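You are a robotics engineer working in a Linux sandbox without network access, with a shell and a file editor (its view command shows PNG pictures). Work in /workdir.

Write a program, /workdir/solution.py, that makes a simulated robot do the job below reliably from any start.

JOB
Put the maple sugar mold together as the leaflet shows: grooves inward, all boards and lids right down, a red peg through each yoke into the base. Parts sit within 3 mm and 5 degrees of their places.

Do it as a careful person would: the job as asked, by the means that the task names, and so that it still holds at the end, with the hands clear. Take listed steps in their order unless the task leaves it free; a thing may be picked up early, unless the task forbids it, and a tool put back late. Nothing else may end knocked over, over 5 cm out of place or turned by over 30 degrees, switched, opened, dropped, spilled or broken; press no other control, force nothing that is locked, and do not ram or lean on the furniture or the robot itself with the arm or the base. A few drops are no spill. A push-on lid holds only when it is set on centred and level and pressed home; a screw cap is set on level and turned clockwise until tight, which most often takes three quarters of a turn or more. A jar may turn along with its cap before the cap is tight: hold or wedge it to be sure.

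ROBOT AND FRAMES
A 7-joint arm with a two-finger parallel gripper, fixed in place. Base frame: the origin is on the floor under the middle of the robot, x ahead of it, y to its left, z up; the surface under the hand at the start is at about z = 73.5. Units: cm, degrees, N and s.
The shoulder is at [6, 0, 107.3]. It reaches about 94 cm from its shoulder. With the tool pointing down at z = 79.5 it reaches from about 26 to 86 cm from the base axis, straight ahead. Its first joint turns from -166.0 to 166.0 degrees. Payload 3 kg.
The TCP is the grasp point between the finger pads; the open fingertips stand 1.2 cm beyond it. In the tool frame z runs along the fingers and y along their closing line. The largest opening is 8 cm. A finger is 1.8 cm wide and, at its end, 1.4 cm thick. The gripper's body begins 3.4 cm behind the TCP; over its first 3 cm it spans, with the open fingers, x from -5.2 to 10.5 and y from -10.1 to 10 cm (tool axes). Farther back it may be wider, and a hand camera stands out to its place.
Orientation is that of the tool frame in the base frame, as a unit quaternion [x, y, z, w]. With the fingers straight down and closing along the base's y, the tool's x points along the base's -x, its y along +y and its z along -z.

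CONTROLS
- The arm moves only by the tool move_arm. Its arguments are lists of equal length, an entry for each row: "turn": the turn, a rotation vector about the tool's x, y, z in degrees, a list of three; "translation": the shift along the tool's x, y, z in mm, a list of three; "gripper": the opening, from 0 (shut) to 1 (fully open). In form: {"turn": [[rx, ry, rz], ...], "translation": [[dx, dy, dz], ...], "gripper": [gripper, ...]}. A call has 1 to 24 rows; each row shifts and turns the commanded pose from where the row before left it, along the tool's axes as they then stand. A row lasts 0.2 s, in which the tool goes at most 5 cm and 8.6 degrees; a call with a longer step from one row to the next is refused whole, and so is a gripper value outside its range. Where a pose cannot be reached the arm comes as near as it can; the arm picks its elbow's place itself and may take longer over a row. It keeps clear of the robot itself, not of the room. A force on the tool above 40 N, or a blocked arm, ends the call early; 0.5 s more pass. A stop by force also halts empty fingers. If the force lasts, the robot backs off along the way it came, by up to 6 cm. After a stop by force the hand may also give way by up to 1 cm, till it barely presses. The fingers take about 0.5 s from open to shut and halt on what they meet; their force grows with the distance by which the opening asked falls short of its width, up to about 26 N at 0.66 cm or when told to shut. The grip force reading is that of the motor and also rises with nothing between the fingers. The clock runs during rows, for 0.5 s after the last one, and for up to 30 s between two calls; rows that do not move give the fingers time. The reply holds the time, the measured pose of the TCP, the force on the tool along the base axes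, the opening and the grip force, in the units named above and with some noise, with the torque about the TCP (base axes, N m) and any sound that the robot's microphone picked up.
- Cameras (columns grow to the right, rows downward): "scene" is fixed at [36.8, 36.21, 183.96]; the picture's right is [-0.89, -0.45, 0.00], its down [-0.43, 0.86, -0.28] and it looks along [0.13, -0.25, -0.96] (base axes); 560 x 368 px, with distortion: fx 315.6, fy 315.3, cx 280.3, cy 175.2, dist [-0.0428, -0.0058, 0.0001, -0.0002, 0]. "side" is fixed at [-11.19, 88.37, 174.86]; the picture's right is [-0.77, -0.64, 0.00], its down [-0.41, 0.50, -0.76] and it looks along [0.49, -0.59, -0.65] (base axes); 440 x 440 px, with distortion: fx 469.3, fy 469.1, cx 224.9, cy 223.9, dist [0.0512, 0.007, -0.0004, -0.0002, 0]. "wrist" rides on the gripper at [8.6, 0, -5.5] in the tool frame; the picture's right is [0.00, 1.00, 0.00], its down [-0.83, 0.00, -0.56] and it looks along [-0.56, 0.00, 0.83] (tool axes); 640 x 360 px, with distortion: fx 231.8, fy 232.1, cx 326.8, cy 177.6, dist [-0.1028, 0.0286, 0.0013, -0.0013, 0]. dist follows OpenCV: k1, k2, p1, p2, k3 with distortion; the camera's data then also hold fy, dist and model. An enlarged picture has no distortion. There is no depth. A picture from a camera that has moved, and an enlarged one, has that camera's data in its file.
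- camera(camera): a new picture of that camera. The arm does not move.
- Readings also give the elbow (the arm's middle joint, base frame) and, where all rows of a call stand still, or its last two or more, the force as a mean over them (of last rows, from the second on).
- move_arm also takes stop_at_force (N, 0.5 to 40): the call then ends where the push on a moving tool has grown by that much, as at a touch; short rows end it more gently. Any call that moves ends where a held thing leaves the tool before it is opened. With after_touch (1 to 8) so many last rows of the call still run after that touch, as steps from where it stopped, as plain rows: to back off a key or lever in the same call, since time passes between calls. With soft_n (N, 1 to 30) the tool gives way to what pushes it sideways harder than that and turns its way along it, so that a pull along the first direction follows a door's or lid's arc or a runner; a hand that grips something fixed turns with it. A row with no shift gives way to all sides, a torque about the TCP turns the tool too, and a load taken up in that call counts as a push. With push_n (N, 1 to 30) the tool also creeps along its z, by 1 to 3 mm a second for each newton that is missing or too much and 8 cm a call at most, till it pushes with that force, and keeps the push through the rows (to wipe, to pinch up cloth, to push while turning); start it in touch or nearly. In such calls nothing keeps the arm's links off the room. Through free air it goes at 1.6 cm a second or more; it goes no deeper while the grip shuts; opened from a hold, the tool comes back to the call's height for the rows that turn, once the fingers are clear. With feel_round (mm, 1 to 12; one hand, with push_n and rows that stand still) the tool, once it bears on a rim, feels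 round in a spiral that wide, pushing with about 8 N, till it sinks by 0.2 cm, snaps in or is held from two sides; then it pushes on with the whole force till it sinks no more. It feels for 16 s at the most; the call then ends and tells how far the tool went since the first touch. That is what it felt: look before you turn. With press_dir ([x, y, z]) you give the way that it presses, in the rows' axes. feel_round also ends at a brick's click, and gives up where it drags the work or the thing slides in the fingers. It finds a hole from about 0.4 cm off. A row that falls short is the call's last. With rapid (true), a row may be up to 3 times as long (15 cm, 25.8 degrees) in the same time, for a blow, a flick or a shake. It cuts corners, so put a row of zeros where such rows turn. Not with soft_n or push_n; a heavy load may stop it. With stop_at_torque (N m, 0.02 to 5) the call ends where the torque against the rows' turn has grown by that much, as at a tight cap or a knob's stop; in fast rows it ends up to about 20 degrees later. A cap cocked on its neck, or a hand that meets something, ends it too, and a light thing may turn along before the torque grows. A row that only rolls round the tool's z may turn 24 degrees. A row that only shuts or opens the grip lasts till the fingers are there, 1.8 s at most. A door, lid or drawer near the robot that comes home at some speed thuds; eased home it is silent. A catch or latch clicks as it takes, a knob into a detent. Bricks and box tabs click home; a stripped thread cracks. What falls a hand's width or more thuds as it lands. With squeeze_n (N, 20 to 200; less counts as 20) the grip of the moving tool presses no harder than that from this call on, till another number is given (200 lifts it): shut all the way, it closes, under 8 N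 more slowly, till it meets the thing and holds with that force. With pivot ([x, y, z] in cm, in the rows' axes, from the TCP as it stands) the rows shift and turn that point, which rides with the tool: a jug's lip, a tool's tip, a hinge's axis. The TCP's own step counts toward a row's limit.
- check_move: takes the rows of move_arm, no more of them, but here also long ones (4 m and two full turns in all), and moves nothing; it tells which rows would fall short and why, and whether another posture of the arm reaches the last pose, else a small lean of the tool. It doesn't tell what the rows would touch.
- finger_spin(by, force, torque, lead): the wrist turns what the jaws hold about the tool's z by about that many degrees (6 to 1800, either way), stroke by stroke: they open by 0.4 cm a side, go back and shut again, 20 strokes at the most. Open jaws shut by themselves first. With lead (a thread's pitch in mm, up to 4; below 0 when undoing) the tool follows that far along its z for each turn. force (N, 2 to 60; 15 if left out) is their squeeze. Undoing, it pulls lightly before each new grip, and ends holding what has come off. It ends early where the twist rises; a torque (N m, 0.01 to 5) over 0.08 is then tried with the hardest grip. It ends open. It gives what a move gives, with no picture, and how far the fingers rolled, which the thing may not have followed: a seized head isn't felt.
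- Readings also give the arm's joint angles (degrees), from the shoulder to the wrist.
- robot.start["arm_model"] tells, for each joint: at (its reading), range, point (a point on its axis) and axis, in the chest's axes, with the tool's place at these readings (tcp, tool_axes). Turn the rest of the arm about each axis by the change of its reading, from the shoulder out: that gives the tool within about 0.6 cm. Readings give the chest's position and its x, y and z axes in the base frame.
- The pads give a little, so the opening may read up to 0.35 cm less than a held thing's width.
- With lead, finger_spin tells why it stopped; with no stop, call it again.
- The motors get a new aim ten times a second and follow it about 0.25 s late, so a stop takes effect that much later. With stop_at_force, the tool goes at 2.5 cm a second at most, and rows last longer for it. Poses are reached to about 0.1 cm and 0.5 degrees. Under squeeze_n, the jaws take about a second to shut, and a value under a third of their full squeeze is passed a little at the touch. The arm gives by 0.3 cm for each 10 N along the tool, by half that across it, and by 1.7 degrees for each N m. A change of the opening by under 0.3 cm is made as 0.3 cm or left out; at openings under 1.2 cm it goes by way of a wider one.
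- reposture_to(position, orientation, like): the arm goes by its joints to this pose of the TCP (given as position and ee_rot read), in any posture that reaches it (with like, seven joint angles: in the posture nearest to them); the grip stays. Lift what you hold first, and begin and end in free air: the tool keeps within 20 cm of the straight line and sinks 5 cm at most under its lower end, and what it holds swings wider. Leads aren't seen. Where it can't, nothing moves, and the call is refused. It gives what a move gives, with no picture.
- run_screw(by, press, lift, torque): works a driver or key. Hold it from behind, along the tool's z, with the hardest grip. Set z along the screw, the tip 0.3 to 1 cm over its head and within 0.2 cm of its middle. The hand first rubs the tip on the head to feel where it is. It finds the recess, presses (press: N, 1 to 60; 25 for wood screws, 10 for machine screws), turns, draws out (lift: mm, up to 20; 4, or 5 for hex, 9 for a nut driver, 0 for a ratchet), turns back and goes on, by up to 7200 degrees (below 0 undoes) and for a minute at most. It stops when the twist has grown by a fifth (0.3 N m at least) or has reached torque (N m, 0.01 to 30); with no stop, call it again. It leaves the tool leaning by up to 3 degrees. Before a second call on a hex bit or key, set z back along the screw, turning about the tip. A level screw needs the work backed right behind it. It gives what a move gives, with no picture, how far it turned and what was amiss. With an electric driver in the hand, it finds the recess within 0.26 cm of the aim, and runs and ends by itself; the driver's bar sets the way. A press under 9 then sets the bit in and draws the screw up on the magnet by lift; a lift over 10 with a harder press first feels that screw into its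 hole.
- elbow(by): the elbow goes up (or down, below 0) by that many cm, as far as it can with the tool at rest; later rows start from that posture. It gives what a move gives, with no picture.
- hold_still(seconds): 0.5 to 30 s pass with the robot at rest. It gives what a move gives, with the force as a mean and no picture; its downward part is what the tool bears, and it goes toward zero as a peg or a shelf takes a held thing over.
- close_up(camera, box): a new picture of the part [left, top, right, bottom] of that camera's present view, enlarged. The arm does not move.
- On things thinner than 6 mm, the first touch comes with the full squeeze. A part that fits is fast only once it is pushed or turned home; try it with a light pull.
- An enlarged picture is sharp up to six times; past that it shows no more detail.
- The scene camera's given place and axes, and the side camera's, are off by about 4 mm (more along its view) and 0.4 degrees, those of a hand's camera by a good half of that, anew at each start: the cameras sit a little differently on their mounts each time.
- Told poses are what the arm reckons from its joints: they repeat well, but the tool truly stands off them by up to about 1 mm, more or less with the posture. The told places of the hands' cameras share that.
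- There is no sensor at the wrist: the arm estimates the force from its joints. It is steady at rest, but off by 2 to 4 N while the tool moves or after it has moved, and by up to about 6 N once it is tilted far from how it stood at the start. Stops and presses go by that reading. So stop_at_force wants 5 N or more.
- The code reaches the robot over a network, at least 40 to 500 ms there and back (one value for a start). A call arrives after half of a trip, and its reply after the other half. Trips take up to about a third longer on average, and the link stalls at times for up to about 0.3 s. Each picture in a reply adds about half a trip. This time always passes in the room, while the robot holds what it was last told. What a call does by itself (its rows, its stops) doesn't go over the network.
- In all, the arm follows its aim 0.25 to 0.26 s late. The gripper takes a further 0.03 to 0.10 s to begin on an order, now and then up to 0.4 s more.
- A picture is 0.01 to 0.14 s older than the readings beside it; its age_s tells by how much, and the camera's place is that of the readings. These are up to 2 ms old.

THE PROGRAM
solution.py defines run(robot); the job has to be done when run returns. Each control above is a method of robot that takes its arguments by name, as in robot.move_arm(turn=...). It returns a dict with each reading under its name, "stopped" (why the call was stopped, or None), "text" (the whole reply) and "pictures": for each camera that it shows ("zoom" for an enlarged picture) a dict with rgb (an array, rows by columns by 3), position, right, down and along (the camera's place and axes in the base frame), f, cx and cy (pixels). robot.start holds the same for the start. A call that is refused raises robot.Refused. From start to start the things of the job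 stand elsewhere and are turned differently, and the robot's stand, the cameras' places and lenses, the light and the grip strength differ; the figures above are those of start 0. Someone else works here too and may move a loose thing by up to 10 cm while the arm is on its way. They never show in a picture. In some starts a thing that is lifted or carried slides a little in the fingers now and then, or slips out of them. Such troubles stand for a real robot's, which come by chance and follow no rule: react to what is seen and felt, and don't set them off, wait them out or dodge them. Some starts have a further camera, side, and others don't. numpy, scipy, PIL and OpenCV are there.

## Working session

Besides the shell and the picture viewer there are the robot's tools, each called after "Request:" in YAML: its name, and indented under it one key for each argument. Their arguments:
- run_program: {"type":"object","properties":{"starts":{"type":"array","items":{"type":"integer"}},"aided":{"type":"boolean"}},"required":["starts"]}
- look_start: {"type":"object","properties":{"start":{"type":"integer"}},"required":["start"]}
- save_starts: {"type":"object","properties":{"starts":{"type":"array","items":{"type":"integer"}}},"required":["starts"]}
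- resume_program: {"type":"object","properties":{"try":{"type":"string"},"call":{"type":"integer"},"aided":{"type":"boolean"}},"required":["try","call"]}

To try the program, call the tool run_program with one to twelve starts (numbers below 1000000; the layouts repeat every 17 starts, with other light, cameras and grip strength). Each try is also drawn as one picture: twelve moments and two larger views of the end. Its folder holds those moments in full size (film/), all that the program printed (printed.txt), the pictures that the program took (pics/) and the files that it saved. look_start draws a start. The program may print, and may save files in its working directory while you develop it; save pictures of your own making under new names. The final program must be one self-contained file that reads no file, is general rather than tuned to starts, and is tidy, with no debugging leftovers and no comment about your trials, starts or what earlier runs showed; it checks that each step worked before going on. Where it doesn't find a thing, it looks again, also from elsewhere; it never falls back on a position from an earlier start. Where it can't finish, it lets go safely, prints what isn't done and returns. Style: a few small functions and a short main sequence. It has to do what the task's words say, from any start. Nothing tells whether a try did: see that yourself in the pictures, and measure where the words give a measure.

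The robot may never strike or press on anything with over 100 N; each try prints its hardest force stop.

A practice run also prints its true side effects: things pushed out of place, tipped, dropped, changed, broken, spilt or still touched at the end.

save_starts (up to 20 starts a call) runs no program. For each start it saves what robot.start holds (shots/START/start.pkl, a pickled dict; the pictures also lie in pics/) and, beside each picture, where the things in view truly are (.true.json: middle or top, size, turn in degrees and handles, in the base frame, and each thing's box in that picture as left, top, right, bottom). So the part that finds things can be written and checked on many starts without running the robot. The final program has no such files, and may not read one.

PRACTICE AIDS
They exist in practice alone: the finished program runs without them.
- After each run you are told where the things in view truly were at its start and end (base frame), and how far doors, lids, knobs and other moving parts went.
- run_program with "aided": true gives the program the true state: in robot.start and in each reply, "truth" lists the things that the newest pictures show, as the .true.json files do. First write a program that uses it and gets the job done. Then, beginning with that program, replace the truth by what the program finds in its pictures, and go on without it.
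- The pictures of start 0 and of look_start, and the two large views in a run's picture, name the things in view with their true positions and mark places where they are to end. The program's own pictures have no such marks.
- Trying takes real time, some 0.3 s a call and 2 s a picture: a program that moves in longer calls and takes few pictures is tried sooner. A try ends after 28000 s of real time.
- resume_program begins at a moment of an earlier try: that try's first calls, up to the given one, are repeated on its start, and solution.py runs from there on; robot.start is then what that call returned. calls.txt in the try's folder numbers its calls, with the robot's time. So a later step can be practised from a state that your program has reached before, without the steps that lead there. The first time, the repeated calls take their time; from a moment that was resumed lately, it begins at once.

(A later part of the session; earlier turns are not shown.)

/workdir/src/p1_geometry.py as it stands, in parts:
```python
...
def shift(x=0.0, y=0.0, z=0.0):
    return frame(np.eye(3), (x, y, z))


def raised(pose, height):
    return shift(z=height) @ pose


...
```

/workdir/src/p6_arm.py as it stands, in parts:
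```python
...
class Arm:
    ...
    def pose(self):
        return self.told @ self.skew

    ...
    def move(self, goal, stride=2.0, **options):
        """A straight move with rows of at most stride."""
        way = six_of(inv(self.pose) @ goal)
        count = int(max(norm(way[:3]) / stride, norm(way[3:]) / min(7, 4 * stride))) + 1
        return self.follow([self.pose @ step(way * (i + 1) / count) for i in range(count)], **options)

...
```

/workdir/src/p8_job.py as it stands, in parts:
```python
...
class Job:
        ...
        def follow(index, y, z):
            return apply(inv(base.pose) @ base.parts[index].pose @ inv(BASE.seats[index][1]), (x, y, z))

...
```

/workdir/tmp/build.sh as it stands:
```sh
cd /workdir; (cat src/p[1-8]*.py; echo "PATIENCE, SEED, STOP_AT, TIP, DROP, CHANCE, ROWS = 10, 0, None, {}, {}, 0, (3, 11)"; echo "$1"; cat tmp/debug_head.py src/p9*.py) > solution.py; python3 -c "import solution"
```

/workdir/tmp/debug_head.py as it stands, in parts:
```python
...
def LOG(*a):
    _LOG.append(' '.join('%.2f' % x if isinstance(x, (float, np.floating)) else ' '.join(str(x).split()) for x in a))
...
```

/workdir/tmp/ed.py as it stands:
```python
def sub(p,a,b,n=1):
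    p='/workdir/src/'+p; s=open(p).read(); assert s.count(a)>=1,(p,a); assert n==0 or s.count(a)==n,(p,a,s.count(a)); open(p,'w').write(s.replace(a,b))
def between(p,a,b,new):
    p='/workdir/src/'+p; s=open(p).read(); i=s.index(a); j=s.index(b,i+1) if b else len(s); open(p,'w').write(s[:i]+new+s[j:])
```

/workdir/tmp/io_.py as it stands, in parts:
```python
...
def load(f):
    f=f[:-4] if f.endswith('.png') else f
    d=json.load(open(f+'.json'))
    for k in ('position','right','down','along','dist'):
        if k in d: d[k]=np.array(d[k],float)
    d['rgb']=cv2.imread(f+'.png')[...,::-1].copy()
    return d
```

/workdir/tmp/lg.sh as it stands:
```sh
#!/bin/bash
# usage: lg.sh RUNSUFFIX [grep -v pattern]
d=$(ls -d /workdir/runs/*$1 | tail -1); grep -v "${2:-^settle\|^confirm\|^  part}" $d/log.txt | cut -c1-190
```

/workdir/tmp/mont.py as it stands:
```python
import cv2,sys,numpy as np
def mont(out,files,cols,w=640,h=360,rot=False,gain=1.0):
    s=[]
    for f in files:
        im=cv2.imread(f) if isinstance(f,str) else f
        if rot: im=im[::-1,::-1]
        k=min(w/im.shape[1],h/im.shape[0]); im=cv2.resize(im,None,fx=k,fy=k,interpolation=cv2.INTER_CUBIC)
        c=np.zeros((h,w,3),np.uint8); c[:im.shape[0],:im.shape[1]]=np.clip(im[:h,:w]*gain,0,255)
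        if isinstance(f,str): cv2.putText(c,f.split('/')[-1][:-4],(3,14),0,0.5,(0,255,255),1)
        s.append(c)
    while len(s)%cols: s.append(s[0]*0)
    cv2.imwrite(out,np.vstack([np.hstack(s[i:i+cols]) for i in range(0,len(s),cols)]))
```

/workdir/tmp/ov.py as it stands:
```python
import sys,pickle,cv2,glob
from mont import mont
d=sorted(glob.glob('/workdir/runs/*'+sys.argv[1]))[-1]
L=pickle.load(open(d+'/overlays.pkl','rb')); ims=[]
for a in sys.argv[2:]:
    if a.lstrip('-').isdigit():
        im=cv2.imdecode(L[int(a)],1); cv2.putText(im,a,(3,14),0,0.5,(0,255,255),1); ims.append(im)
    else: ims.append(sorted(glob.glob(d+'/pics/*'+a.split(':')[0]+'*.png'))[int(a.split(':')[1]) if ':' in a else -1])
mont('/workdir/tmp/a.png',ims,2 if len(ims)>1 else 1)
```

```bash
cd /workdir/tmp; python3 - <<'E'
from ed import *
between('p8_job.py','''            LOG('touch', (arm.pose - tool)''','''        arm.move(raised(arm.pose, 4))''','''            LOG('touch', (arm.pose - tool)[2, 3], arm.reply['wrist_force'])
            press = dict(push_n=8, press_dir=(-arm.pose[2, :3]).tolist())
            arm.follow([], rest=4, **press)
            LOG('press', (arm.pose - tool)[2, 3], arm.reply['wrist_force'])
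            arm.move(shift(*way) @ arm.pose, 0.5, **press)
            LOG('dragged', (arm.pose - tool)[:3, 3], arm.reply['wrist_force'])
''')
E
bash lg.sh 016_start13 '^settle\|^  part\|^sits\|^find\|^confirm' | awk '/=== pick side/{c++} c>=2' | head -40; bash build.sh "DROP={'side board':(1,)}; STOP_AT='cross board'; PATIENCE=8"
```

```text
=== pick side board [ 65.44 41.67 74.28 -0.39 0.11 -87.08] grip [ 0. 0. 4.7 0. -0. 180. ] 0.00 1.30 3.70 [57.89 0.03 0.37] 120.50
grip 1.30 34.10 [-0.3, 0.4, 1.1]
=== insert 0 134.70
STOP stopped in row 10: the held thing left the too [-0.3, 0.2, 1.1] [63.24, 32.82, 91.29] 137.40
TROUBLE the side board fell out of the fingers 137.40
snap 2 survey
snap 3 inspect
seek side board 0.40 [63.24 32.82 76.3 ] 0.89 [ 55.75 34.28 74.89 -52.49 74.67 -83.38]
snap 4 seek #6 #7 #8
=== pick side board [ 55.75 34.28 74.89 -52.49 74.67 -83.38] grip [ 7.8 -0.1 2.8 -22.86 114.93 -114.93] 0.00 5.60 8.00 [ 48.24 13.07 -23.88] 206.10
grip 5.55 34.00 [-1.6, 1.0, -1.0]
=== set down [ 46.37 14.04 87.5 -116.4 -20.53 -116.4 ] [ 89.3 -67.52 0.83]
hold 0.88 223 [ 0. -0.01 0.01 -0.34 0.15 -0.69] 5.55 #10
STOP stopped in row 10: the force on the tool chang [2.3, 2.5, 3.9] [48.62, 16.14, 95.23] 254.10
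down [-0.01 -0. 0.02 0.1 -0.16 -0.13] [2.3, 2.5, 3.9] [-61.1, -53.1, 101.2, 136.6, -15.0, 55.0, -64.1]
=== pick side board [ 46.37 14.04 87.5 -116.4 -20.53 -116.4 ] grip [ 7.8 0. 4.7 57.86 -0. 170.45] 0.00 1.30 3.70 [ 0.74 -0.68 52.5 ] 257.70
grip 1.30 34.20 [0.4, 1.8, 0.5]
=== set down [ 69. 26. 73.5 -0. -0. -140. ] [ 19.78 12.74 -35.42]
hold 0.82 53 [-0.03 0.02 -0.11 0.01 -1.08 -0.08] 1.30 #12
STOP stopped in row 10: the force on the tool chang [-1.8, 1.3, 0.2] [63.1, 21.05, 78.23] 289.80
down [-0.06 0. 0.09 0.12 0.1 0.01] [-1.8, 1.3, 0.2] [-106.1, -54.0, 127.4, 120.2, 125.0, 41.0, -108.1]
=== pick side board [ 69. 26. 73.5 -0. -0. -140. ] grip [ 0. 0. 4.7 0. -0. 180. ] 0.00 1.30 3.70 [17.57 0. -0. ] 293.20
grip 1.30 33.60 [-0.8, 0.0, 1.1]
=== insert 0 305.00
hold 0.76 87 [-0.13 -0. -0.07 -0.01 0.47 0.07] 1.30 #14
slid [[137.0, -1.0, 2.8], [-135.8, -1.9, 65.7]] [-0.2, -0.1, -0.3]
slid [[138.4, -0.4, 1.6], [-139.9, -0.0, 32.1]] [-1.0, 0.8, 1.3]
slid [[139.5, -1.0, 2.6], [-140.1, -1.6, 17.8]] [2.6, 1.7, 3.2]
slid [[140.8, -1.0, 2.4], [-139.2, -0.9, 2.7]] [2.9, 0.6, 0.6]
enter [[140.8, -1.0, 2.4], [-139.2, -0.9, 2.7]] [2.9, 0.6, 0.6]
STOP stopped in row 3: the force on the tool change [2.9, 0.2, 1.2] [61.01, 9.26, 79.84] 332.10
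gap -0.02 [[140.9, -1.2, 0.1], [-139.1, -1.6, -0.6]] [2.9, 0.2, 1.2] [0.03, 0.05, 0.21]
=== pick cross board [ 52.11 37.42 74.11 0.54 2.6 -179.44] grip [ 0. 0. 3.7 0. -0. 180. ] 0.00 0.80 2.10 [-38.46 1.08 -1.31] 337.10
grip 0.80 34.00 [0.7, 0.0, 0.1]
=== insert 2 352.30
hold 0.90 169 [ 0.08 0.01 -0.1 -0. 0.78 0.11] 0.80 #18
part 1 0.85 182 [ 0.01 -0.01 0.01 0. -0.01 0.06]
part 0 0.80 431 [ 0.05 -0.03 -0.02 0.22 -0.02 -0.11]
enter [[27.6, -0.6, 44.8], [-28.4, -0.8, 44.7]] [-0.7, 0.2, 0.9]
STOP stopped in row 24: the force on the tool chang [0.3, 2.1, 1.4] [71.79, 10.66, 79.72] 374.10
```

Request:
run_program:
  starts: [0,1,5,6,10,15]

```text
start 0: the program ran to its end; ended at 263 s after 144 calls; force stops 0; side effects: none; picture: runs/017_start0/film.png
truly, at the start (base frame, cm): sugar mold base middle [63.4, 6.3, 74.7], turned 119.0 degrees; grooved side board middle [73.2, 41.0, 76.9], turned -97.0 degrees; grooved side board middle [67.9, 41.7, 76.9], turned 83.0 degrees; cross board middle [54.4, 46.2, 76.5], turned -101.0 degrees; cross board middle [53.5, 42.1, 76.5], turned -101.0 degrees; cross board middle [52.7, 38.0, 76.5], turned -101.0 degrees; cross board middle [51.9, 33.9, 76.5], turned -101.0 degrees; cross board middle [51.1, 29.7, 76.5], turned -101.0 degrees; dark yoke middle [48.7, -14.7, 75.1], turned -63.0 degrees; red peg middle [50.5, -33.3, 78.4], turned -119.0 degrees; dark yoke middle [56.1, -24.2, 75.1], turned -49.0 degrees; red peg middle [54.9, -35.7, 78.4], turned -119.0 degrees; press lid middle [67.5, -16.7, 75.3], turned -88.0 degrees; press lid middle [67.4, -28.1, 75.3], turned -91.0 degrees; press lid middle [81.8, -16.8, 75.3], turned -75.0 degrees; press lid middle [79.4, -28.9, 75.3], turned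 -57.0 degrees
truly, at the end (base frame, cm): sugar mold base middle [63.4, 6.4, 74.7], turned 120.0 degrees; grooved side board middle [66.2, 8.1, 77.9], turned -60.0 degrees; grooved side board middle [60.7, 4.9, 77.9], turned 120.0 degrees; cross board middle [51.8, -4.2, 75.9], turned 130.0 degrees; cross board middle [53.5, 42.1, 76.5], turned -101.0 degrees; cross board middle [52.7, 38.0, 76.5], turned -101.0 degrees; cross board middle [51.9, 33.9, 76.5], turned -101.0 degrees; cross board middle [51.1, 29.7, 76.5], turned -101.0 degrees; dark yoke middle [48.7, -14.7, 75.1], turned -63.0 degrees; red peg middle [50.5, -33.3, 78.4], turned -119.0 degrees; dark yoke middle [56.1, -24.2, 75.1], turned -49.0 degrees; red peg middle [54.9, -35.7, 78.4], turned -119.0 degrees; press lid middle [67.5, -16.7, 75.3], turned -88.0 degrees; press lid middle [67.4, -28.1, 75.3], turned -91.0 degrees; press lid middle [81.8, -16.8, 75.3], turned -75.0 degrees; press lid middle [79.4, -28.9, 75.3], turned -57.0 degrees
88 0 the side board fell out of the fingers
done 2 262.7

start 1: the program ran to its end; ended at 227 s after 116 calls; force stops 0; side effects: none; picture: runs/017_start1/film.png
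truly, at the start (base frame, cm): sugar mold base middle [60.7, 9.2, 74.7], turned 22.0 degrees; grooved side board middle [75.6, 39.9, 76.9], turned -78.0 degrees; grooved side board middle [70.3, 38.7, 76.9], turned 102.0 degrees; cross board middle [58.3, 41.2, 76.5], turned -83.0 degrees; cross board middle [58.8, 37.1, 76.5], turned -83.0 degrees; cross board middle [59.2, 32.9, 76.5], turned -83.0 degrees; cross board middle [59.7, 28.7, 76.5], turned -83.0 degrees; cross board middle [60.2, 24.5, 76.5], turned -83.0 degrees; dark yoke middle [55.3, -6.7, 75.1], turned -117.0 degrees; red peg middle [53.8, -26.9, 78.4], turned -68.0 degrees; dark yoke middle [49.3, -18.9, 75.1], turned -85.0 degrees; red peg middle [58.5, -25.0, 78.4], turned -68.0 degrees; press lid middle [68.1, -13.3, 75.3], turned -82.0 degrees; press lid middle [68.2, -22.0, 75.3], turned -90.0 degrees; press lid middle [76.7, -9.2, 75.3], turned -101.0 degrees; press lid middle [79.5, -22.2, 75.3], turned -53.0 degrees
truly, at the end (base frame, cm): sugar mold base middle [60.6, 9.2, 74.7], turned 22.0 degrees; grooved side board middle [61.7, 6.2, 77.9], turned -158.0 degrees; grooved side board middle [59.3, 12.1, 77.9], turned 22.0 degrees; cross board middle [58.2, 41.3, 76.5], turned -83.0 degrees; cross board middle [58.7, 37.2, 76.5], turned -83.0 degrees; cross board middle [59.2, 33.0, 76.5], turned -83.0 degrees; cross board middle [59.7, 28.8, 76.5], turned -83.0 degrees; cross board middle [49.0, -12.1, 75.9], turned -70.0 degrees; dark yoke middle [55.3, -6.7, 75.1], turned -117.0 degrees; red peg middle [53.8, -26.9, 78.4], turned -68.0 degrees; dark yoke middle [49.3, -18.9, 75.1], turned -85.0 degrees; red peg middle [58.5, -25.0, 78.4], turned -68.0 degrees; press lid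 middle [68.1, -13.3, 75.3], turned -82.0 degrees; press lid middle [68.2, -22.0, 75.3], turned -90.0 degrees; press lid middle [76.7, -9.2, 75.3], turned -101.0 degrees; press lid middle [79.5, -22.2, 75.3], turned -53.0 degrees
93 0 the side board fell out of the fingers
done 2 226.7

start 5: the program ran to its end; ended at 1094 s after 406 calls; force stops 0; side effects: none; picture: runs/017_start5/film.png
truly, at the start (base frame, cm): sugar mold base middle [55.8, -33.0, 74.7], turned -124.0 degrees; grooved side board middle [86.8, -16.5, 76.9], turned -134.0 degrees; grooved side board middle [83.0, -12.7, 76.9], turned 46.0 degrees; cross board middle [66.7, 5.1, 76.5], turned -123.0 degrees; cross board middle [64.4, 1.6, 76.5], turned -123.0 degrees; cross board middle [62.2, -1.9, 76.5], turned -123.0 degrees; cross board middle [59.9, -5.4, 76.5], turned -123.0 degrees; cross board middle [57.6, -9.0, 76.5], turned -123.0 degrees; dark yoke middle [35.2, -32.3, 75.1], turned 159.0 degrees; red peg middle [25.1, -63.7, 78.4], turned -96.0 degrees; dark yoke middle [23.6, -43.2, 75.1], turned -122.0 degrees; red peg middle [30.1, -64.2, 78.4], turned -96.0 degrees; press lid middle [39.7, -47.8, 75.3], turned -128.0 degrees; press lid middle [34.8, -56.3, 75.3], turned -142.0 degrees; press lid middle [46.2, -54.6, 75.3], turned -135.0 degrees; press lid middle [50.8, -69.1, 75.3], turned -143.0 degrees
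truly, at the end (base frame, cm): sugar mold base middle [55.8, -33.0, 74.7], turned -124.0 degrees; grooved side board middle [87.0, -16.7, 76.9], turned -134.0 degrees; grooved side board middle [84.4, -16.4, 78.1], turned 46.0 degrees; cross board middle [66.7, 5.1, 76.5], turned -123.0 degrees; cross board middle [64.4, 1.6, 76.5], turned -123.0 degrees; cross board middle [62.2, -1.9, 76.5], turned -123.0 degrees; cross board middle [59.9, -5.4, 76.5], turned -123.0 degrees; cross board middle [57.6, -9.0, 76.5], turned -123.0 degrees; dark yoke middle [35.2, -32.3, 75.1], turned 159.0 degrees; red peg middle [25.1, -63.7, 78.4], turned -96.0 degrees; dark yoke middle [23.6, -43.2, 75.1], turned -122.0 degrees; red peg middle [30.1, -64.2, 78.4], turned -96.0 degrees; press lid middle [39.7, -47.8, 75.3], turned -128.0 degrees; press lid middle [34.8, -56.3, 75.3], turned -142.0 degrees; press lid middle [46.2, -54.6, 75.3], turned -135.0 degrees; press lid middle [50.8, -69.1, 75.3], turned -143.0 degrees
87 0 the side board fell out of the fingers
218 0 no side board can be got at
361 0 no side board can be got at
508 0 no side board can be got at
650 0 no side board can be got at
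797 0 no side board can be got at
939 0 no side board can be got at
1079 0 no side board can be got at
done 0 1094.1

start 6: the program ran to its end; ended at 691 s after 326 calls; force stops 0; side effects: none; picture: runs/017_start6/film.png
truly, at the start (base frame, cm): sugar mold base middle [62.1, 11.0, 74.7], turned 16.0 degrees; grooved side board middle [74.9, 43.9, 76.9], turned -95.0 degrees; grooved side board middle [69.5, 44.4, 76.9], turned 85.0 degrees; cross board middle [51.0, 42.1, 76.5], turned -94.0 degrees; cross board middle [50.7, 38.0, 76.5], turned -94.0 degrees; cross board middle [50.4, 33.8, 76.5], turned -94.0 degrees; cross board middle [50.2, 29.6, 76.5], turned -94.0 degrees; cross board middle [49.9, 25.4, 76.5], turned -94.0 degrees; dark yoke middle [49.2, -11.2, 75.1], turned 102.0 degrees; red peg middle [62.5, -33.2, 78.4], turned -72.0 degrees; dark yoke middle [53.2, -19.7, 75.1], turned -95.0 degrees; red peg middle [67.2, -31.6, 78.4], turned -72.0 degrees; press lid middle [63.1, -10.7, 75.3], turned -69.0 degrees; press lid middle [67.1, -22.6, 75.3], turned -97.0 degrees; press lid middle [81.9, -10.7, 75.3], turned -68.0 degrees; press lid middle [79.7, -20.9, 75.3], turned -114.0 degrees
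truly, at the end (base frame, cm): sugar mold base middle [62.1, 11.0, 74.7], turned 16.0 degrees; grooved side board middle [63.0, 8.0, 77.9], turned -164.0 degrees; grooved side board middle [61.3, 14.1, 77.9], turned 16.0 degrees; cross board middle [51.0, 42.2, 76.5], turned -94.0 degrees; cross board middle [50.7, 38.1, 76.5], turned -94.0 degrees; cross board middle [50.3, 33.9, 76.5], turned -93.0 degrees; cross board middle [50.1, 29.7, 76.5], turned -94.0 degrees; cross board middle [72.0, -2.1, 75.9], turned -50.0 degrees; dark yoke middle [49.2, -11.2, 75.1], turned 102.0 degrees; red peg middle [62.5, -33.2, 78.4], turned -72.0 degrees; dark yoke middle [53.2, -19.7, 75.1], turned -95.0 degrees; red peg middle [67.2, -31.6, 78.4], turned -72.0 degrees; press lid middle [63.1, -10.7, 75.3], turned -69.0 degrees; press lid middle [67.1, -22.6, 75.3], turned -97.0 degrees; press lid middle [81.9, -10.7, 75.3], turned -68.0 degrees; press lid middle [79.7, -20.9, 75.3], turned -114.0 degrees
88 0 the side board fell out of the fingers
196 1 the side board had to be pulled clear
250 1 the side board had to be pulled clear
307 1 the side board had to be pulled clear
396 1 the arm fell short
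478 1 the side board is not where it was
done 2 691.2

start 10: the program ran to its end; ended at 808 s after 408 calls; force stops 0; side effects: none; picture: runs/017_start10/film.png
truly, at the start (base frame, cm): sugar mold base middle [61.3, 13.2, 74.7], turned -155.0 degrees; grooved side board middle [72.3, 42.5, 76.9], turned -91.0 degrees; grooved side board middle [66.9, 42.6, 76.9], turned 89.0 degrees; cross board middle [57.8, 52.9, 76.5], turned -109.0 degrees; cross board middle [56.5, 48.9, 76.5], turned -109.0 degrees; cross board middle [55.1, 44.9, 76.5], turned -109.0 degrees; cross board middle [53.8, 40.9, 76.5], turned -109.0 degrees; cross board middle [52.5, 36.9, 76.5], turned -109.0 degrees; dark yoke middle [50.2, -4.8, 75.1], turned -82.0 degrees; red peg middle [65.5, -22.6, 78.4], turned -122.0 degrees; dark yoke middle [51.8, -16.9, 75.1], turned -122.0 degrees; red peg middle [69.8, -25.2, 78.4], turned -122.0 degrees; press lid middle [67.7, -6.7, 75.3], turned -76.0 degrees; press lid middle [63.3, -14.7, 75.3], turned -88.0 degrees; press lid middle [84.7, -5.9, 75.3], turned -90.0 degrees; press lid middle [80.2, -14.5, 75.3], turned -70.0 degrees
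truly, at the end (base frame, cm): sugar mold base middle [61.1, 13.2, 74.7], turned -156.0 degrees; grooved side board middle [59.7, 16.1, 77.9], turned 24.0 degrees; grooved side board middle [62.3, 10.2, 77.9], turned -156.0 degrees; cross board middle [52.0, -13.1, 75.9], turned 130.0 degrees; cross board middle [56.4, 48.9, 76.5], turned -108.0 degrees; cross board middle [55.0, 44.9, 76.5], turned -109.0 degrees; cross board middle [53.8, 40.9, 76.5], turned -109.0 degrees; cross board middle [52.3, 37.0, 76.5], turned -108.0 degrees; dark yoke middle [50.2, -4.8, 75.1], turned -82.0 degrees; red peg middle [65.5, -22.6, 78.4], turned -122.0 degrees; dark yoke middle [49.7, -20.6, 74.3], turned 65.0 degrees; red peg middle [69.8, -25.2, 78.4], turned -122.0 degrees; press lid middle [67.7, -6.7, 75.3], turned -76.0 degrees; press lid middle [63.3, -14.7, 75.3], turned -88.0 degrees; press lid middle [84.7, -5.9, 75.3], turned -90.0 degrees; press lid middle [80.2, -14.5, 75.3], turned -70.0 degrees
91 0 the side board fell out of the fingers
287 0 the side board does not go in
400 0 the arm fell short
440 0 the arm fell short
554 0 the arm fell short
done 2 807.9

start 15: the program ran to its end; ended at 688 s after 266 calls; force stops 0; side effects: none; picture: runs/017_start15/film.png
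truly, at the start (base frame, cm): sugar mold base middle [56.9, 15.7, 74.7], turned 8.0 degrees; grooved side board middle [72.5, 45.9, 76.9], turned -91.0 degrees; grooved side board middle [67.1, 45.9, 76.9], turned 89.0 degrees; cross board middle [54.3, 47.0, 76.5], turned -125.0 degrees; cross board middle [51.9, 43.6, 76.5], turned -125.0 degrees; cross board middle [49.4, 40.1, 76.5], turned -125.0 degrees; cross board middle [47.0, 36.7, 76.5], turned -125.0 degrees; cross board middle [44.6, 33.3, 76.5], turned -125.0 degrees; dark yoke middle [45.2, -6.2, 75.1], turned 169.0 degrees; red peg middle [60.5, -30.1, 78.4], turned -103.0 degrees; dark yoke middle [43.5, -18.6, 75.1], turned -103.0 degrees; red peg middle [65.3, -31.3, 78.4], turned -103.0 degrees; press lid middle [57.2, -9.7, 75.3], turned -120.0 degrees; press lid middle [61.2, -21.9, 75.3], turned -78.0 degrees; press lid middle [70.6, 0.5, 75.3], turned -74.0 degrees; press lid middle [71.3, -17.2, 75.3], turned -110.0 degrees
truly, at the end (base frame, cm): sugar mold base middle [56.8, 15.6, 74.7], turned 8.0 degrees; grooved side board middle [57.1, 12.5, 77.9], turned -172.0 degrees; grooved side board middle [67.1, -8.0, 87.5], turned -51.0 degrees; cross board middle [54.3, 47.0, 76.5], turned -125.0 degrees; cross board middle [51.9, 43.6, 76.5], turned -125.0 degrees; cross board middle [49.4, 40.1, 76.5], turned -125.0 degrees; cross board middle [47.0, 36.7, 76.5], turned -125.0 degrees; cross board middle [44.6, 33.3, 76.5], turned -125.0 degrees; dark yoke middle [45.2, -6.2, 75.1], turned 169.0 degrees; red peg middle [60.5, -30.1, 78.4], turned -103.0 degrees; dark yoke middle [43.5, -18.6, 75.1], turned -103.0 degrees; red peg middle [65.3, -31.3, 78.4], turned -103.0 degrees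; press lid middle [57.2, -9.7, 75.3], turned -120.0 degrees; press lid middle [61.2, -21.9, 75.3], turned -78.0 degrees; press lid middle [70.6, 0.5, 75.3], turned -74.0 degrees; press lid middle [71.3, -17.2, 75.3], turned -110.0 degrees
102 0 the side board fell out of the fingers
234 1 the side board had to be pulled clear
336 1 the hand met something on its way to the side board
401 1 the hand met something on its way to the side board
510 1 the arm fell short
571 1 the arm fell short
629 1 the arm fell short
685 1 the arm fell short
done 1 687.7
```

```bash
cd /workdir/tmp; F='^settle\|^  part\|^sits\|^find\|^confirm\|^calib\|^mount\|^slid\|^enter\|^snap.*survey\|^snap.*inspect\|^gap'; for s in 6 10 15; do echo "--- $s"; bash lg.sh 017_start$s "$F" | sed 's/the force on the tool chang[e]*//; s/stopped in //'; done
```

```text
--- 6
=== pick side board [ 69.38 44.52 74.31 0.04 -0.19 -95.16] grip [ 0. 0. 4.7 0. -0. 180. ] 0.00 1.30 3.70 [49.75 -0.16 -0.05] 69.70
grip 1.30 25.20 [0.0, 0.0, -0.8]
=== insert 0 84.30
INJECTED 8 [65.22, 34.24, 91.21]
TROUBLE the side board fell out of the fingers 88.70
seek side board 0.90 [62.39 38.28 75.42] 0.88 [ 65.18 37.7 75.81 71.21 -88.85 -74.37]
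snap 3 seek #1 #2 #3
=== pick side board [74.66 44.02 74.33 -0.2 -0.03 84.88] grip [ 0. 0. 4.7 0. -8. 0. ] -3.00 1.30 3.70 [52.32 4.31 -7.33] 136.80
grip 1.30 25.40 [0.8, 0.1, 0.4]
=== insert 1 158.80
hold 0.84 98 [-0.14 0.03 0.17 0.04 0.54 -0.18] 1.30 #5
STOP row 4:  [0.4, -0.3, -0.1] [62.91, 7.85, 80.01] 177.80
=== drag side board [ 65.18 37.7 75.81 71.21 -88.85 -74.37] [-2. 3.46 0. ] [ 0. -0. -0.]
STOP row 15:  [1.0, 0.0, 1.9] [62.56, 38.34, 77.28] 191.90
touch 0.08 [1.0, 0.0, 1.9]
press 0.03 [1.2, -1.9, 7.6]
dragged [-1.96 3.3 -1.19] [1.0, -2.2, 2.0]
TROUBLE the side board had to be pulled clear 196.90
=== drag side board [ 64.43 39.01 75.51 71.65 -88.17 -73.79] [0. 8. 0.] [ 0. 0. -0.]
TROUBLE the side board had to be pulled clear 250.10
=== drag side board [ 64.42 38.98 75.33 71.35 -88.39 -73.93] [-2. 3.46 0. ] [ 0. -0. -0.]
STOP row 18:  [-2.9, -3.2, 8.5] [61.89, 39.58, 76.01] 302.70
touch -0.69 [-2.9, -3.2, 8.5]
press -0.69 [-3.3, -1.8, 7.5]
dragged [-1.66 3.35 -0.69] [2.2, -4.7, 8.7]
TROUBLE the side board had to be pulled clear 307.50
seek side board 0.83 [59.86 42.91 74.36] 0.86 [ 62.78 42.37 74.18 61.96 -79.48 -79.61]
snap 10 seek #11 #12 #13
=== pick side board [ 62.78 42.37 74.15 62.01 -79.55 -79.55] grip [ -0.35 0.51 2.8 29.58 -110.4 -110.4 ] 0.00 5.60 6.90 [ 37.17 -18.12 23.91] 373.50
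miss [-3.62 -0.72 5.86 -0.14 1.67 8.53] (np.float64(35.489335931476205), np.float64(-17.416542598268823), np.float64(24.426707594743245)) [41.2, 73.3, 13.0, 27.2, -26.2, 105.0, -37.8]
TROUBLE the arm fell short 396.40
=== pick side board [ 62.72 42.42 74.33 61.96 -79.64 -79.69] grip [ -2.87 0.55 2.8 22.86 -114.93 -114.93] 0.00 5.60 6.90 [ 35.74 -13.12 18.24] 433.10
grip 5.57 25.10 [-1.5, -1.2, 2.6]
=== set down [ 70.63 27.04 87.5 -116.4 20.53 116.4 ] [ 46.31 48.71 -46.53]
hold 0.80 223 [ 0.03 0.03 0.01 0.02 -0.65 -0.02] 5.57 #16
STOP row 10:  [1.0, -0.4, 0.8] [67.7, 27.13, 90.45] 464.50
down [-0.08 -0.08 0. 0.01 0.05 0.22] [1.0, -0.4, 0.8] [-7.2, 32.8, 25.3, 112.4, 96.2, 40.5, -142.2]
=== pick side board [ 70.63 27.04 87.5 -116.4 20.53 116.4 ] grip [ -8.23 0. 5.26 0. -37.5 0. ] 0.00 1.30 3.70 [134.21 -37.63 -36.61] 467.90
TROUBLE the side board is not where it was 478.40
seek side board 0.71 [66.09 28.52 74.96] 0.82 [ 67.15 31.03 75.16 90.21 -12.16 -18.24]
snap 15 seek #19 #20 #21
=== pick side board [ 67.15 31.03 75.16 90.21 -12.16 -18.24] grip [ -0.35 0.51 2.8 29.58 -110.4 -110.4 ] 0.00 5.60 8.00 [135.11 -17.98 -18.8 ] 549.20
grip 5.59 24.90 [-1.0, -1.8, -0.2]
=== set down [ 58.49 -0.24 87.5 76.58 64.26 -76.58] [173.37 6.91 59.45]
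hold 0.79 219 [-0.05 0.03 -0.01 0.03 0.39 0.09] 5.59 #23
STOP row 10:  [-0.8, 0.8, -0.7] [58.58, -3.17, 87.89] 585.60
down [-0.05 0.1 0.09 0.17 0.13 -0.12] [-0.8, 0.8, -0.7] [17.0, 57.1, -33.6, 71.9, 22.3, 119.8, -190.0]
=== pick side board [ 58.49 -0.24 87.5 76.58 64.26 -76.58] grip [ -8.23 0. 5.26 -57.86 0. 170.45] 0.00 1.30 3.70 [86. 52.37 -3.66] 589.00
grip 1.30 25.50 [0.7, -1.8, 0.0]
=== set down [ 58. -3. 73.5 0. 0. 180. ] [ 2.85 -1.85 37.19]
hold 1.00 169 [ 0.02 0.04 -0.14 0.02 -0.11 -0.1 ] 1.30 #25
STOP row 10:  [0.0, -0.6, -0.5] [66.26, -3.05, 78.56] 622.20
down [-0.06 0.05 -0.08 0.17 -0.28 0.09] [0.0, -0.6, -0.5] [29.0, 69.9, -49.7, 70.5, 38.4, 97.2, -22.1]
=== pick side board [ 58. -3. 73.5 0. 0. 180. ] grip [ 0. 0. 4.7 0. -0. 180. ] 0.00 1.30 3.70 [ 3.3 0. -0. ] 625.60
grip 1.30 24.50 [-0.4, -1.1, 0.5]
=== insert 0 637.10
hold 1.00 80 [ 0.02 0.04 -0.04 0.08 -0.02 -0.02] 1.30 #27
STOP row 4:  [-1.7, -1.7, -0.5] [61.4, 14.1, 79.81] 655.40
=== pick cross board [ 49.82 25.48 74.18 -0.21 0.08 176.46] grip [ 0. 0. 3.7 0. -0. 180. ] 0.00 0.80 2.10 [-33.72 -0.11 -0.09] 660.00
grip 0.79 24.70 [0.3, -1.2, -0.1]
=== set down [ 72. -2. 73.5 -0. -0. -140. ] [41.74 0.29 -0.32]
hold 0.84 143 [ 0.01 0.04 -0.04 0.09 0.58 0.02] 0.79 #31
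STOP row 10:  [0.3, -1.3, 0.7] [72.05, -2.02, 77.27] 684.00
down [-0.01 0. 0.02 -0.09 -0.26 0.01] [0.3, -1.3, 0.7] [35.8, 56.4, -42.9, 96.6, 50.3, 47.7, -70.2]
--- 10
=== pick side board [72.27 42.37 74.34 0.06 -0.02 89.23] grip [ 0. 0. 4.7 0. -0. 0. ] 0.00 1.30 3.70 [56.64 0.06 -0.01] 72.00
grip 1.29 40.80 [1.2, 0.9, 1.2]
=== insert 0 86.60
INJECTED 10 [65.94, 26.64, 91.34]
TROUBLE the side board fell out of the fingers 91.50
seek side board 0.86 [71.26 28.87 76.27] 0.85 [68.71 29.98 76.38 75.8 54.8 54.47]
snap 3 seek #1 #2 #3
=== pick side board [ 66.83 42.15 74.36 0.03 0.04 -91.37] grip [ 0. 0. 4.7 0. -0. 180. ] 0.00 1.30 3.70 [53.92 0.04 -0.02] 139.60
grip 1.29 41.30 [1.7, 0.1, 0.6]
=== insert 1 163.00
hold 0.86 90 [-0.46 0.01 0.22 0.01 0.03 0.06] 1.29 #5
STOP row 3:  [0.4, -2.6, 2.2] [59.36, 15.81, 81.61] 178.70
STOP row 3:  [3.8, 0.1, -0.1] [59.33, 15.77, 81.54] 187.90
=== insert 1 188.70
hold 0.97 87 [-0.02 0. 0.04 -0.01 -1.66 -0.01] 1.29 #7
STOP row 3:  [1.2, 0.8, 2.1] [59.97, 16.16, 81.78] 204.30
STOP row 3:  [1.1, -0.7, 0.8] [60.16, 16.28, 81.78] 216.40
=== insert 1 217.20
hold 0.77 90 [-0.19 0.01 0.07 -0.02 -6.54 0.03] 1.29 #9
=== insert 1 220.60
hold 0.97 88 [ 0.16 -0. -0.09 -0.13 -1.73 0.07] 1.29 #10
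STOP row 3:  [-0.1, 1.2, 1.8] [59.89, 16.2, 81.76] 235.00
STOP row 3:  [0.3, -0.1, 0.9] [60.15, 16.02, 81.77] 243.70
=== insert 1 244.50
hold 0.76 91 [-0.11 0. 0.02 -0.12 -5.32 -0.06] 1.29 #12
STOP row 3:  [0.5, -1.8, 0.8] [59.19, 15.74, 81.49] 258.90
STOP row 3:  [0.7, -0.8, 1.7] [59.22, 15.82, 81.42] 270.70
=== set down [ 56.73 31.54 86.45 69.3 40.2 -103.46] [ 30.57 27.97 -47.36]
hold 0.98 97 [ 0.2 -0. -0.14 -0.28 -2.72 0.02] 1.29 #14
STOP row 10:  [0.4, 1.0, 3.7] [54.34, 27.2, 88.01] 284.20
down [-0.1 0.01 0.1 -0.62 0.09 0.27] [0.4, 1.0, 3.7] [1.6, 17.4, 24.5, 133.8, 122.7, 28.2, -154.3]
TROUBLE the side board does not go in 287.70
seek side board 0.72 [58.45 39.19 76.49] 0.86 [ 58.49 39.31 73.5 -0.09 0.06 -108.37]
snap 5 seek #15 #16 #17
=== pick side board [68.64 30.58 76.5 74.39 57.64 57.44] grip [ 0. -0.1 2.8 -88.74 17.65 -17.65] 0.00 5.60 8.00 [ 49.79 -18.67 14.3 ] 342.10
grip 5.60 40.50 [-0.4, -1.2, 1.3]
=== set down [ 57.37 -0.04 87.5 116.4 -20.53 116.4 ] [ 70.95 64. -22.1 ]
hold 0.92 180 [-0.15 0.03 -0.07 0.01 -0.24 0.07] 5.60 #19
STOP row 10:  [-0.3, 1.5, 4.4] [60.07, -0.93, 87.38] 383.60
down [ 0.03 0.02 0.02 -0.18 0.04 -0.1 ] [-0.3, 1.5, 4.4] [-85.8, 63.3, 68.8, 131.9, 20.2, 29.4, -116.9]
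=== pick side board [ 57.37 -0.04 87.5 116.4 -20.53 116.4 ] grip [ 0.35 0. 5.31 0. 30. 0. ] 0.00 1.30 3.70 [161.89 18.65 57.03] 386.90
miss [ 0.47 -0.61 -0.74 -5.07 -4.16 -4.81] (np.float64(163.6244678897839), np.float64(16.915905638742124), np.float64(57.56606757815629)) [-20.5, 76.1, 38.1, 28.3, -12.0, 132.0, -147.5]
TROUBLE the arm fell short 400.70
=== pick side board [ 57.38 -0.1 87.57 115.96 -21.14 115.84] grip [ 0. 0. 4.7 0. 22. 0. ] 0.00 1.30 3.70 [160.94 22.06 64.36] 419.30
miss [ 4.2 -0.07 -3.46 5.33 -7.9 -19.45] (np.float64(162.8897320128384), np.float64(19.865417431013856), np.float64(65.07190113453075)) [-16.5, 65.9, 25.5, 45.4, -6.1, 131.6, -137.2]
TROUBLE the arm fell short 440.10
seek side board 0.79 [ 52.28 -20.71 75.89] 0.93 [ 49.73 -19.57 75.76 -56.25 86.36 -86.53]
snap 8 seek #20 #21 #22
=== pick side board [ 49.73 -19.57 75.77 -56.3 86.45 -86.45] grip [ 0. -0.1 2.8 -29.58 -110.4 110.4 ] 0.00 5.60 8.00 [ 90.24 -30. -0.12] 492.40
grip 5.60 40.60 [0.7, 2.5, 14.0]
=== set down [ 59.86 1.8 87.5 31.3 85.99 -31.3 ] [ 50.06 45.8 -38.34]
hold 0.95 73 [-0.01 0.01 0.05 0.24 0.57 -0.24] 5.60 #24
STOP row 10:  [-0.4, 0.3, 2.9] [62.04, -0.04, 87.66] 536.20
down [-0.03 0.09 0.05 0.09 0.06 0. ] [-0.4, 0.3, 2.9] [3.5, 20.3, -14.3, 132.0, 102.1, 54.1, -145.8]
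=== pick side board [ 59.86 1.8 87.5 31.3 85.99 -31.3 ] grip [ 0. 0. 4.7 -34.35 0. 176.69] 0.00 1.30 3.70 [141.22 42.59 53.01] 539.60
miss [ 0.07 -0.81 -0.55 -3.39 -3.91 -3.77] (np.float64(144.93759199249837), np.float64(39.06384691484798), np.float64(55.65982271085084)) [-18.5, 78.2, 8.4, 24.9, 27.2, 132.1, -138.4]
TROUBLE the arm fell short 554.90
seek side board 0.72 [72.48 10.48 76.44] 0.96 [ 70.12 11.84 76.81 -50.65 102.09 -77.33]
snap 10 seek #25 #26 #27
=== pick side board [ 70.12 11.84 76.81 -50.65 102.09 -77.33] grip [ -0.27 -0.75 2.8 -22.86 -114.93 114.93] 0.00 5.60 8.00 [53.33 -4.69 17.4 ] 606.10
grip 5.57 41.60 [0.4, -1.0, 0.8]
=== set down [ 49.37 -12.04 87.5 15.69 89. -15.69] [86.69 67.38 -3.9 ]
hold 0.95 72 [-0. 0.02 0. -0.14 -0.29 0.1 ] 5.57 #29
STOP row 10:  [-1.6, 1.3, 1.7] [51.82, -13.76, 87.74] 645.00
down [ 0.02 -0.01 0.07 -0.08 0. -0.21] [-1.6, 1.3, 1.7] [-47.2, 24.0, 10.7, 128.5, 61.7, 74.2, -151.0]
=== pick side board [ 49.37 -12.04 87.5 15.69 89. -15.69] grip [ 0. 0. 4.7 -34.35 0. 176.69] 0.00 1.30 3.70 [175.94 4.81 67.83] 648.30
grip 1.29 40.60 [-1.0, 0.5, 1.2]
=== insert 1 666.70
hold 0.87 114 [-0.06 0.02 -0.09 0.01 0.08 0.08] 1.29 #31
STOP row 4:  [-0.3, -0.7, 0.8] [59.77, 16.13, 79.78] 694.10
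=== pick side board [ 58.44 39.18 73.7 -0.12 0.02 -108.3 ] grip [ 7.8 0. 4.7 0. -0. 180. ] 0.00 1.30 3.70 [39.26 0.01 0.1 ] 698.50
grip 1.29 40.80 [0.1, -1.7, 0.1]
=== set down [ 63. 28. 73.5 -0. -0. -160. ] [-7.03 0.03 0.25]
hold 0.69 154 [-0.05 0.02 -0.06 0.02 0.4 -0.13] 1.29 #35
STOP row 10:  [-0.1, -1.5, 1.3] [55.59, 25.31, 78.18] 722.70
down [-0.01 0.02 0.07 0.02 0.13 -0.3 ] [-0.1, -1.5, 1.3] [15.7, 31.3, 10.3, 124.2, -12.4, 25.3, 16.1]
=== pick side board [ 63. 28. 73.5 -0. -0. -160. ] grip [ 0. 0. 4.7 0. -0. 0. ] 0.00 1.30 3.70 [173.84 0. 0. ] 726.20
grip 1.29 41.00 [0.9, -0.5, 2.1]
=== insert 0 742.70
hold 0.87 79 [-0.11 0.01 -0.02 0.09 0.04 0.12] 1.29 #37
STOP row 4:  [0.1, 1.0, 3.8] [62.29, 10.23, 79.77] 766.60
=== pick cross board [ 57.88 52.74 74.07 -0.17 0.57 161.27] grip [ 0. 0. 3.7 0. -0. 0. ] 0.00 0.80 2.10 [115.78 -0.33 0.26] 771.30
grip 0.81 40.90 [0.5, -1.7, 1.9]
=== set down [ 52. -13. 73.5 0. 0. 40. ] [55.75 -0.33 0.23]
hold 0.92 191 [-0.09 0.03 -0.03 0.36 0.93 0.17] 0.81 #41
STOP row 10:  [0.7, -0.9, 1.2] [52.03, -13.12, 77.23] 800.80
down [-0.02 -0.08 0.08 0.04 0.23 0.23] [0.7, -0.9, 1.2] [-32.8, 25.6, 13.6, 138.8, -18.8, 17.6, -42.7]
--- 15
=== pick side board [ 67.15 45.76 74.26 -0.07 0.01 -91.04] grip [ 0. 0. 4.7 0. -0. 180. ] 0.00 1.30 3.70 [52.15 -0. 0.06] 80.50
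grip 1.30 34.10 [-1.3, 1.1, 0.5]
=== insert 0 97.50
INJECTED 6 [64.65, 41.21, 91.03]
TROUBLE the side board fell out of the fingers 102.20
seek side board 0.40 [64.65 41.21 76.3 ] 0.94 [ 66.18 43.97 76.27 -69.89 69.24 -68.98]
snap 3 seek #1 #2 #3
=== pick side board [72.62 45.62 74.24 -0.04 0.05 89.33] grip [ 0. 0. 4.7 0. -8. 0. ] 0.00 1.30 3.70 [54.93 6.5 -4.55] 157.80
grip 1.30 33.90 [-0.6, 0.7, 2.1]
=== insert 1 183.50
hold 0.89 97 [-0.1 0. 0.09 0.09 -0.04 0.21] 1.30 #5
STOP row 4:  [-2.6, 1.0, 1.0] [57.12, 12.4, 79.93] 208.20
=== drag side board [ 66.18 43.97 76.25 -69.44 69.03 -69.03] [-4. -6.93 0. ] [ 0. -0. -0.]
STOP row 17:  [-1.8, 1.0, 0.1] [69.01, 44.05, 78.06] 227.10
touch -0.14 [-1.8, 1.0, 0.1]
press -0.15 [-4.4, -0.9, 7.9]
dragged [-3.71 -6.56 -0.14] [2.3, 3.0, 9.6]
TROUBLE the side board had to be pulled clear 234.30
seek side board 0.85 [65.28 37.33 76.27] 0.92 [ 62.46 37.4 76.3 -70.4 69.6 -68.44]
snap 6 seek #9 #10 #11
=== pick side board [ 62.46 37.4 76.25 -69.55 68.87 -68.87] grip [ 0. -0.1 2.8 -29.58 -110.4 110.4 ] 0.00 5.60 8.00 [ 58.29 -25.52 15.77] 313.20
STOP row 6:  [-1.8, 2.2, 1.0] [65.37, 37.77, 77.04] 336.40
TROUBLE the hand met something on its way to the side board 336.40
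=== pick side board [ 62.45 37.27 76.29 -69.38 68.88 -68.8 ] grip [ 0. -0.1 2.8 -29.58 -110.4 110.4 ] 0.00 5.60 8.00 [ 58.34 -25.46 15.59] 387.30
STOP row 7:  [-1.4, 0.8, 0.8] [65.36, 37.59, 77.03] 401.70
TROUBLE the hand met something on its way to the side board 401.70
=== pick side board [ 62.45 37.28 76.29 -69.26 68.92 -68.9 ] grip [ -0.35 -0.71 2.8 -29.58 -110.4 110.4 ] 0.00 5.60 8.00 [ 57.97 -25.38 15.69] 452.00
grip 5.58 33.40 [-3.6, 2.2, 2.6]
=== set down [ 65.6 -5.58 87.5 46.72 80.93 -46.72] [ 37.89 36.91 -47.43]
hold 1.00 75 [-0.04 0. 0.15 0.17 -0.26 -0.18] 5.58 #17
down [ 0.18 0.1 0.05 -0.08 -0.12 0.07] [-1.0, 1.8, 2.9] [-4.6, 23.8, -9.9, 125.7, 115.3, 44.7, -145.2]
=== pick side board [ 65.6 -5.58 87.5 46.72 80.93 -46.72] grip [ 0. 0. 4.7 -34.35 0. 176.69] 0.00 1.30 3.70 [128.85 52.96 42.66] 492.70
miss [ 0.1 -1.21 -0.6 -5.06 -5.93 -5.2 ] (np.float64(133.17902204714647), np.float64(49.586906603840475), np.float64(46.53105085265136)) [-27.7, 78.8, 4.9, 24.1, 38.0, 123.9, -128.4]
TROUBLE the arm fell short 510.60
=== pick side board [ 65.67 -5.63 87.62 46.95 80.84 -47.1 ] grip [ 0. 0. 4.7 -34.35 0. 176.69] 0.00 1.30 3.70 [128.46 53.16 42.38] 557.00
miss [16.01 -0.31 3.8 2.51 -9.1 -1.97] (np.float64(132.80460364715395), np.float64(49.79858962612001), np.float64(46.28224630919749)) [-28.5, 66.8, 23.6, 24.7, 24.6, 132.4, -119.2]
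TROUBLE the arm fell short 571.20
=== pick side board [ 65.64 -5.73 87.64 46.34 81.15 -46.48] grip [ 0. 0. 4.7 -34.35 0. 176.69] 0.00 1.30 3.70 [129.31 52.54 43.23] 615.50
miss [16.32 -0.35 3.6 2.77 -9.87 -2.52] (np.float64(133.59727507061223), np.float64(49.167418151000234), np.float64(47.031023355044624)) [-31.8, 65.3, 34.3, 29.9, 15.2, 129.7, -118.1]
TROUBLE the arm fell short 629.60
=== pick side board [ 65.56 -5.7 87.62 45.71 81.33 -45.86] grip [ 0. 0. 4.7 -34.35 0. 176.69] 0.00 1.30 3.70 [130.07 51.94 43.85] 672.00
miss [ 16.25 -0.45 3.75 2.77 -10.22 -2.51] (np.float64(134.31038777315632), np.float64(48.55951388982017), np.float64(47.57158507635983)) [-33.5, 65.7, 40.0, 31.0, 10.2, 129.2, -117.6]
TROUBLE the arm fell short 685.80
```

```bash
cd /workdir/tmp; bash lg.sh 017_start5 '^settle\|^  part\|^sits\|^calib\|^mount' | awk '/TROUBLE/{c++} c==1' | cut -c1-150; grep -n 'side board rack' ../runs/017_start15/log.txt | cut -c1-120; python3 - <<'E'
import pickle
s=pickle.load(open('/workdir/shots/0/start.pkl','rb'))
import pprint; pprint.pprint(s['arm_model'],width=200)
E
python3 ov.py 017_start5 1 2 3 4
```

```text
TROUBLE the side board fell out of the fingers 87.70
confirm base 0.89 2443 [-0.03 0.01 0.03 -0.03 0.03 -0.01]
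confirm side board rack 0.33 1584 [-0.08 -0.08 0.01 -0.02 0.04 0.31]
confirm cross board rack 0.85 2930 [-0.02 -0.01 0.01 -0.02 0.06 -0.06]
confirm peg block 0.70 982 [-0.06 -0.01 -0.07 -0.06 0.03 -0.14]
confirm leaflet 0.88 396 [-0.07 -0.03 -0.01 0.05 -0.04 0.09]
confirm yoke 0.81 1056 [-0.05 0.02 -0.02 0.01 0.01 0.36]
confirm yoke 0.80 785 [-0.02 -0. -0.02 -0.02 0.01 0.22]
confirm lid 0.76 905 [-0.06 0.01 -0.04 -0.03 -0.01 -0.37]
confirm lid 0.88 970 [-0.01 -0.03 -0.03 -0.05 -0.01 -0.58]
confirm lid 0.91 992 [-0.06 0.02 -0.03 -0.03 0. -0.33]
confirm lid 0.82 760 [-0.05 0.07 -0.02 -0.03 -0.01 0.37]
find side board rack [1] 0.28 [ 84.93 -14.69 73.39 0.02 -0.12 -133.96]
find side board rack [] 0.26 [ 84.77 -14.68 73.67 0.01 -0.1 45.63]
confirm cross board 0.88 322 [ 0.02 -0.01 -0.04 0.51 -0.64 -0.78]
confirm cross board 0.61 332 [-0.06 -0.01 0. 0.16 0.03 -0.09]
confirm cross board 0.74 404 [-0.01 -0.02 0.03 0.44 -0.13 0.01]
confirm cross board 0.88 496 [-0.02 -0.06 0.05 0.59 -0.01 0.15]
confirm cross board 0.85 488 [ 0.06 0.05 -0.01 0.76 -0.54 0.2 ]
confirm peg 0.57 195 [ 0.08 -0.08 -0.01 -0.69 -0.11 0. ]
confirm peg 0.59 195 [-0.02 -0.08 0.01 -0.48 0.17 0. ]
snap 2 survey
seek side board 0.40 [ 78.51 -15.83 76.3 ] 0.22 [ 87.96 -17.76 74.1 4.83 -12.55 -134.07]
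snap 3 seek #1 #2 #3
seek side board 0.26 [ 82.17 -14.21 78.4 ] 0.11 [ 84.23 -15.07 79.21 68.27 -162.52 -9.94]
snap 4 seek #4 #5 #6
seek side board 0.13 [ 68.92 -21.96 86.94] 0.21 [ 74.05 -25.5 87.72 -34.26 85.43 37.25]
snap 5 seek #7 #8 #9
seek side board -0.18 [ 58.05 -34.55 77.61] 0.13 [ 51.92 -31.87 77.56 -36.73 24.86 -113.67]
snap 6 seek #10 #11 #12
2:find side board rack [0, 1] 0.77 [69.6 45.51 73.74 0.06 0.06 88.79]
29:confirm side board rack 0.84 2426 [ 0.25 0.2 -0.09 -0.04 -0.03 0.17]
57:confirm side board rack 0.54 1777 [ 0.07 -0.06 -0.02 -0.02 -0.04 0.38]
103:confirm side board rack 0.06 800 [-1.59 -0.08 0.02 -0. 0.01 0.24]
114:find side board rack [] 0.19 [67.45 41.6 73.65 0.02 0.03 89.8 ]
143:find side board rack [] 0 [52.39 13.88 73.36 -0.05 0.06 8.27]
170:find side board rack [] 0 [47.59 14.87 73.54 0.09 -0.01 7.66]
204:find side board rack [] 0.94 [ 67.49 41.62 73.63 -0.11 0.03 -90.34]
230:confirm side board rack 0.94 1333 [-0. -0.07 -0.01 -0.04 0.05 0.01]
256:confirm side board rack 0.90 1192 [ 0.02 0.07 -0.03 -0.04 0.02 -0.12]
{'at': [-40.94, -3.83, -2.26, 131.27, -0.22, 52.6, -43.09],
 'axis': [[0.0, 0.0, 1.0], [0.6553, 0.7554, 0.0], [-0.0504, 0.0437, 0.9978], [0.6845, 0.729, 0.0026], [0.5799, -0.5423, -0.6079], [0.6828, 0.7306, -0.0004], [-0.0007, 0.0002, -1.0]],
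 'point': [[6.0, 0.0, 0.0], [6.0, 0.0, 0.0], [4.41, 1.38, 31.53], [10.41, -4.25, 32.08], [36.32, -28.52, 15.28], [36.32, -28.52, 15.28], [42.74, -34.53, 4.58]],
 'range': [[-164.0, 164.0], [-99.0, 99.0], [-164.0, 164.0], [6.0, 174.0], [-164.0, 164.0], [-33.0, 179.0], [-209.0, 119.0]],
 'slides': [False, False, False, False, False, False, False],
 'tcp': [42.74, -34.53, -5.42],
 'tool_axes': [[-1.0, -0.0005, 0.0007], [-0.0004, 1.0, 0.0002], [-0.0007, 0.0002, -1.0]]}
```

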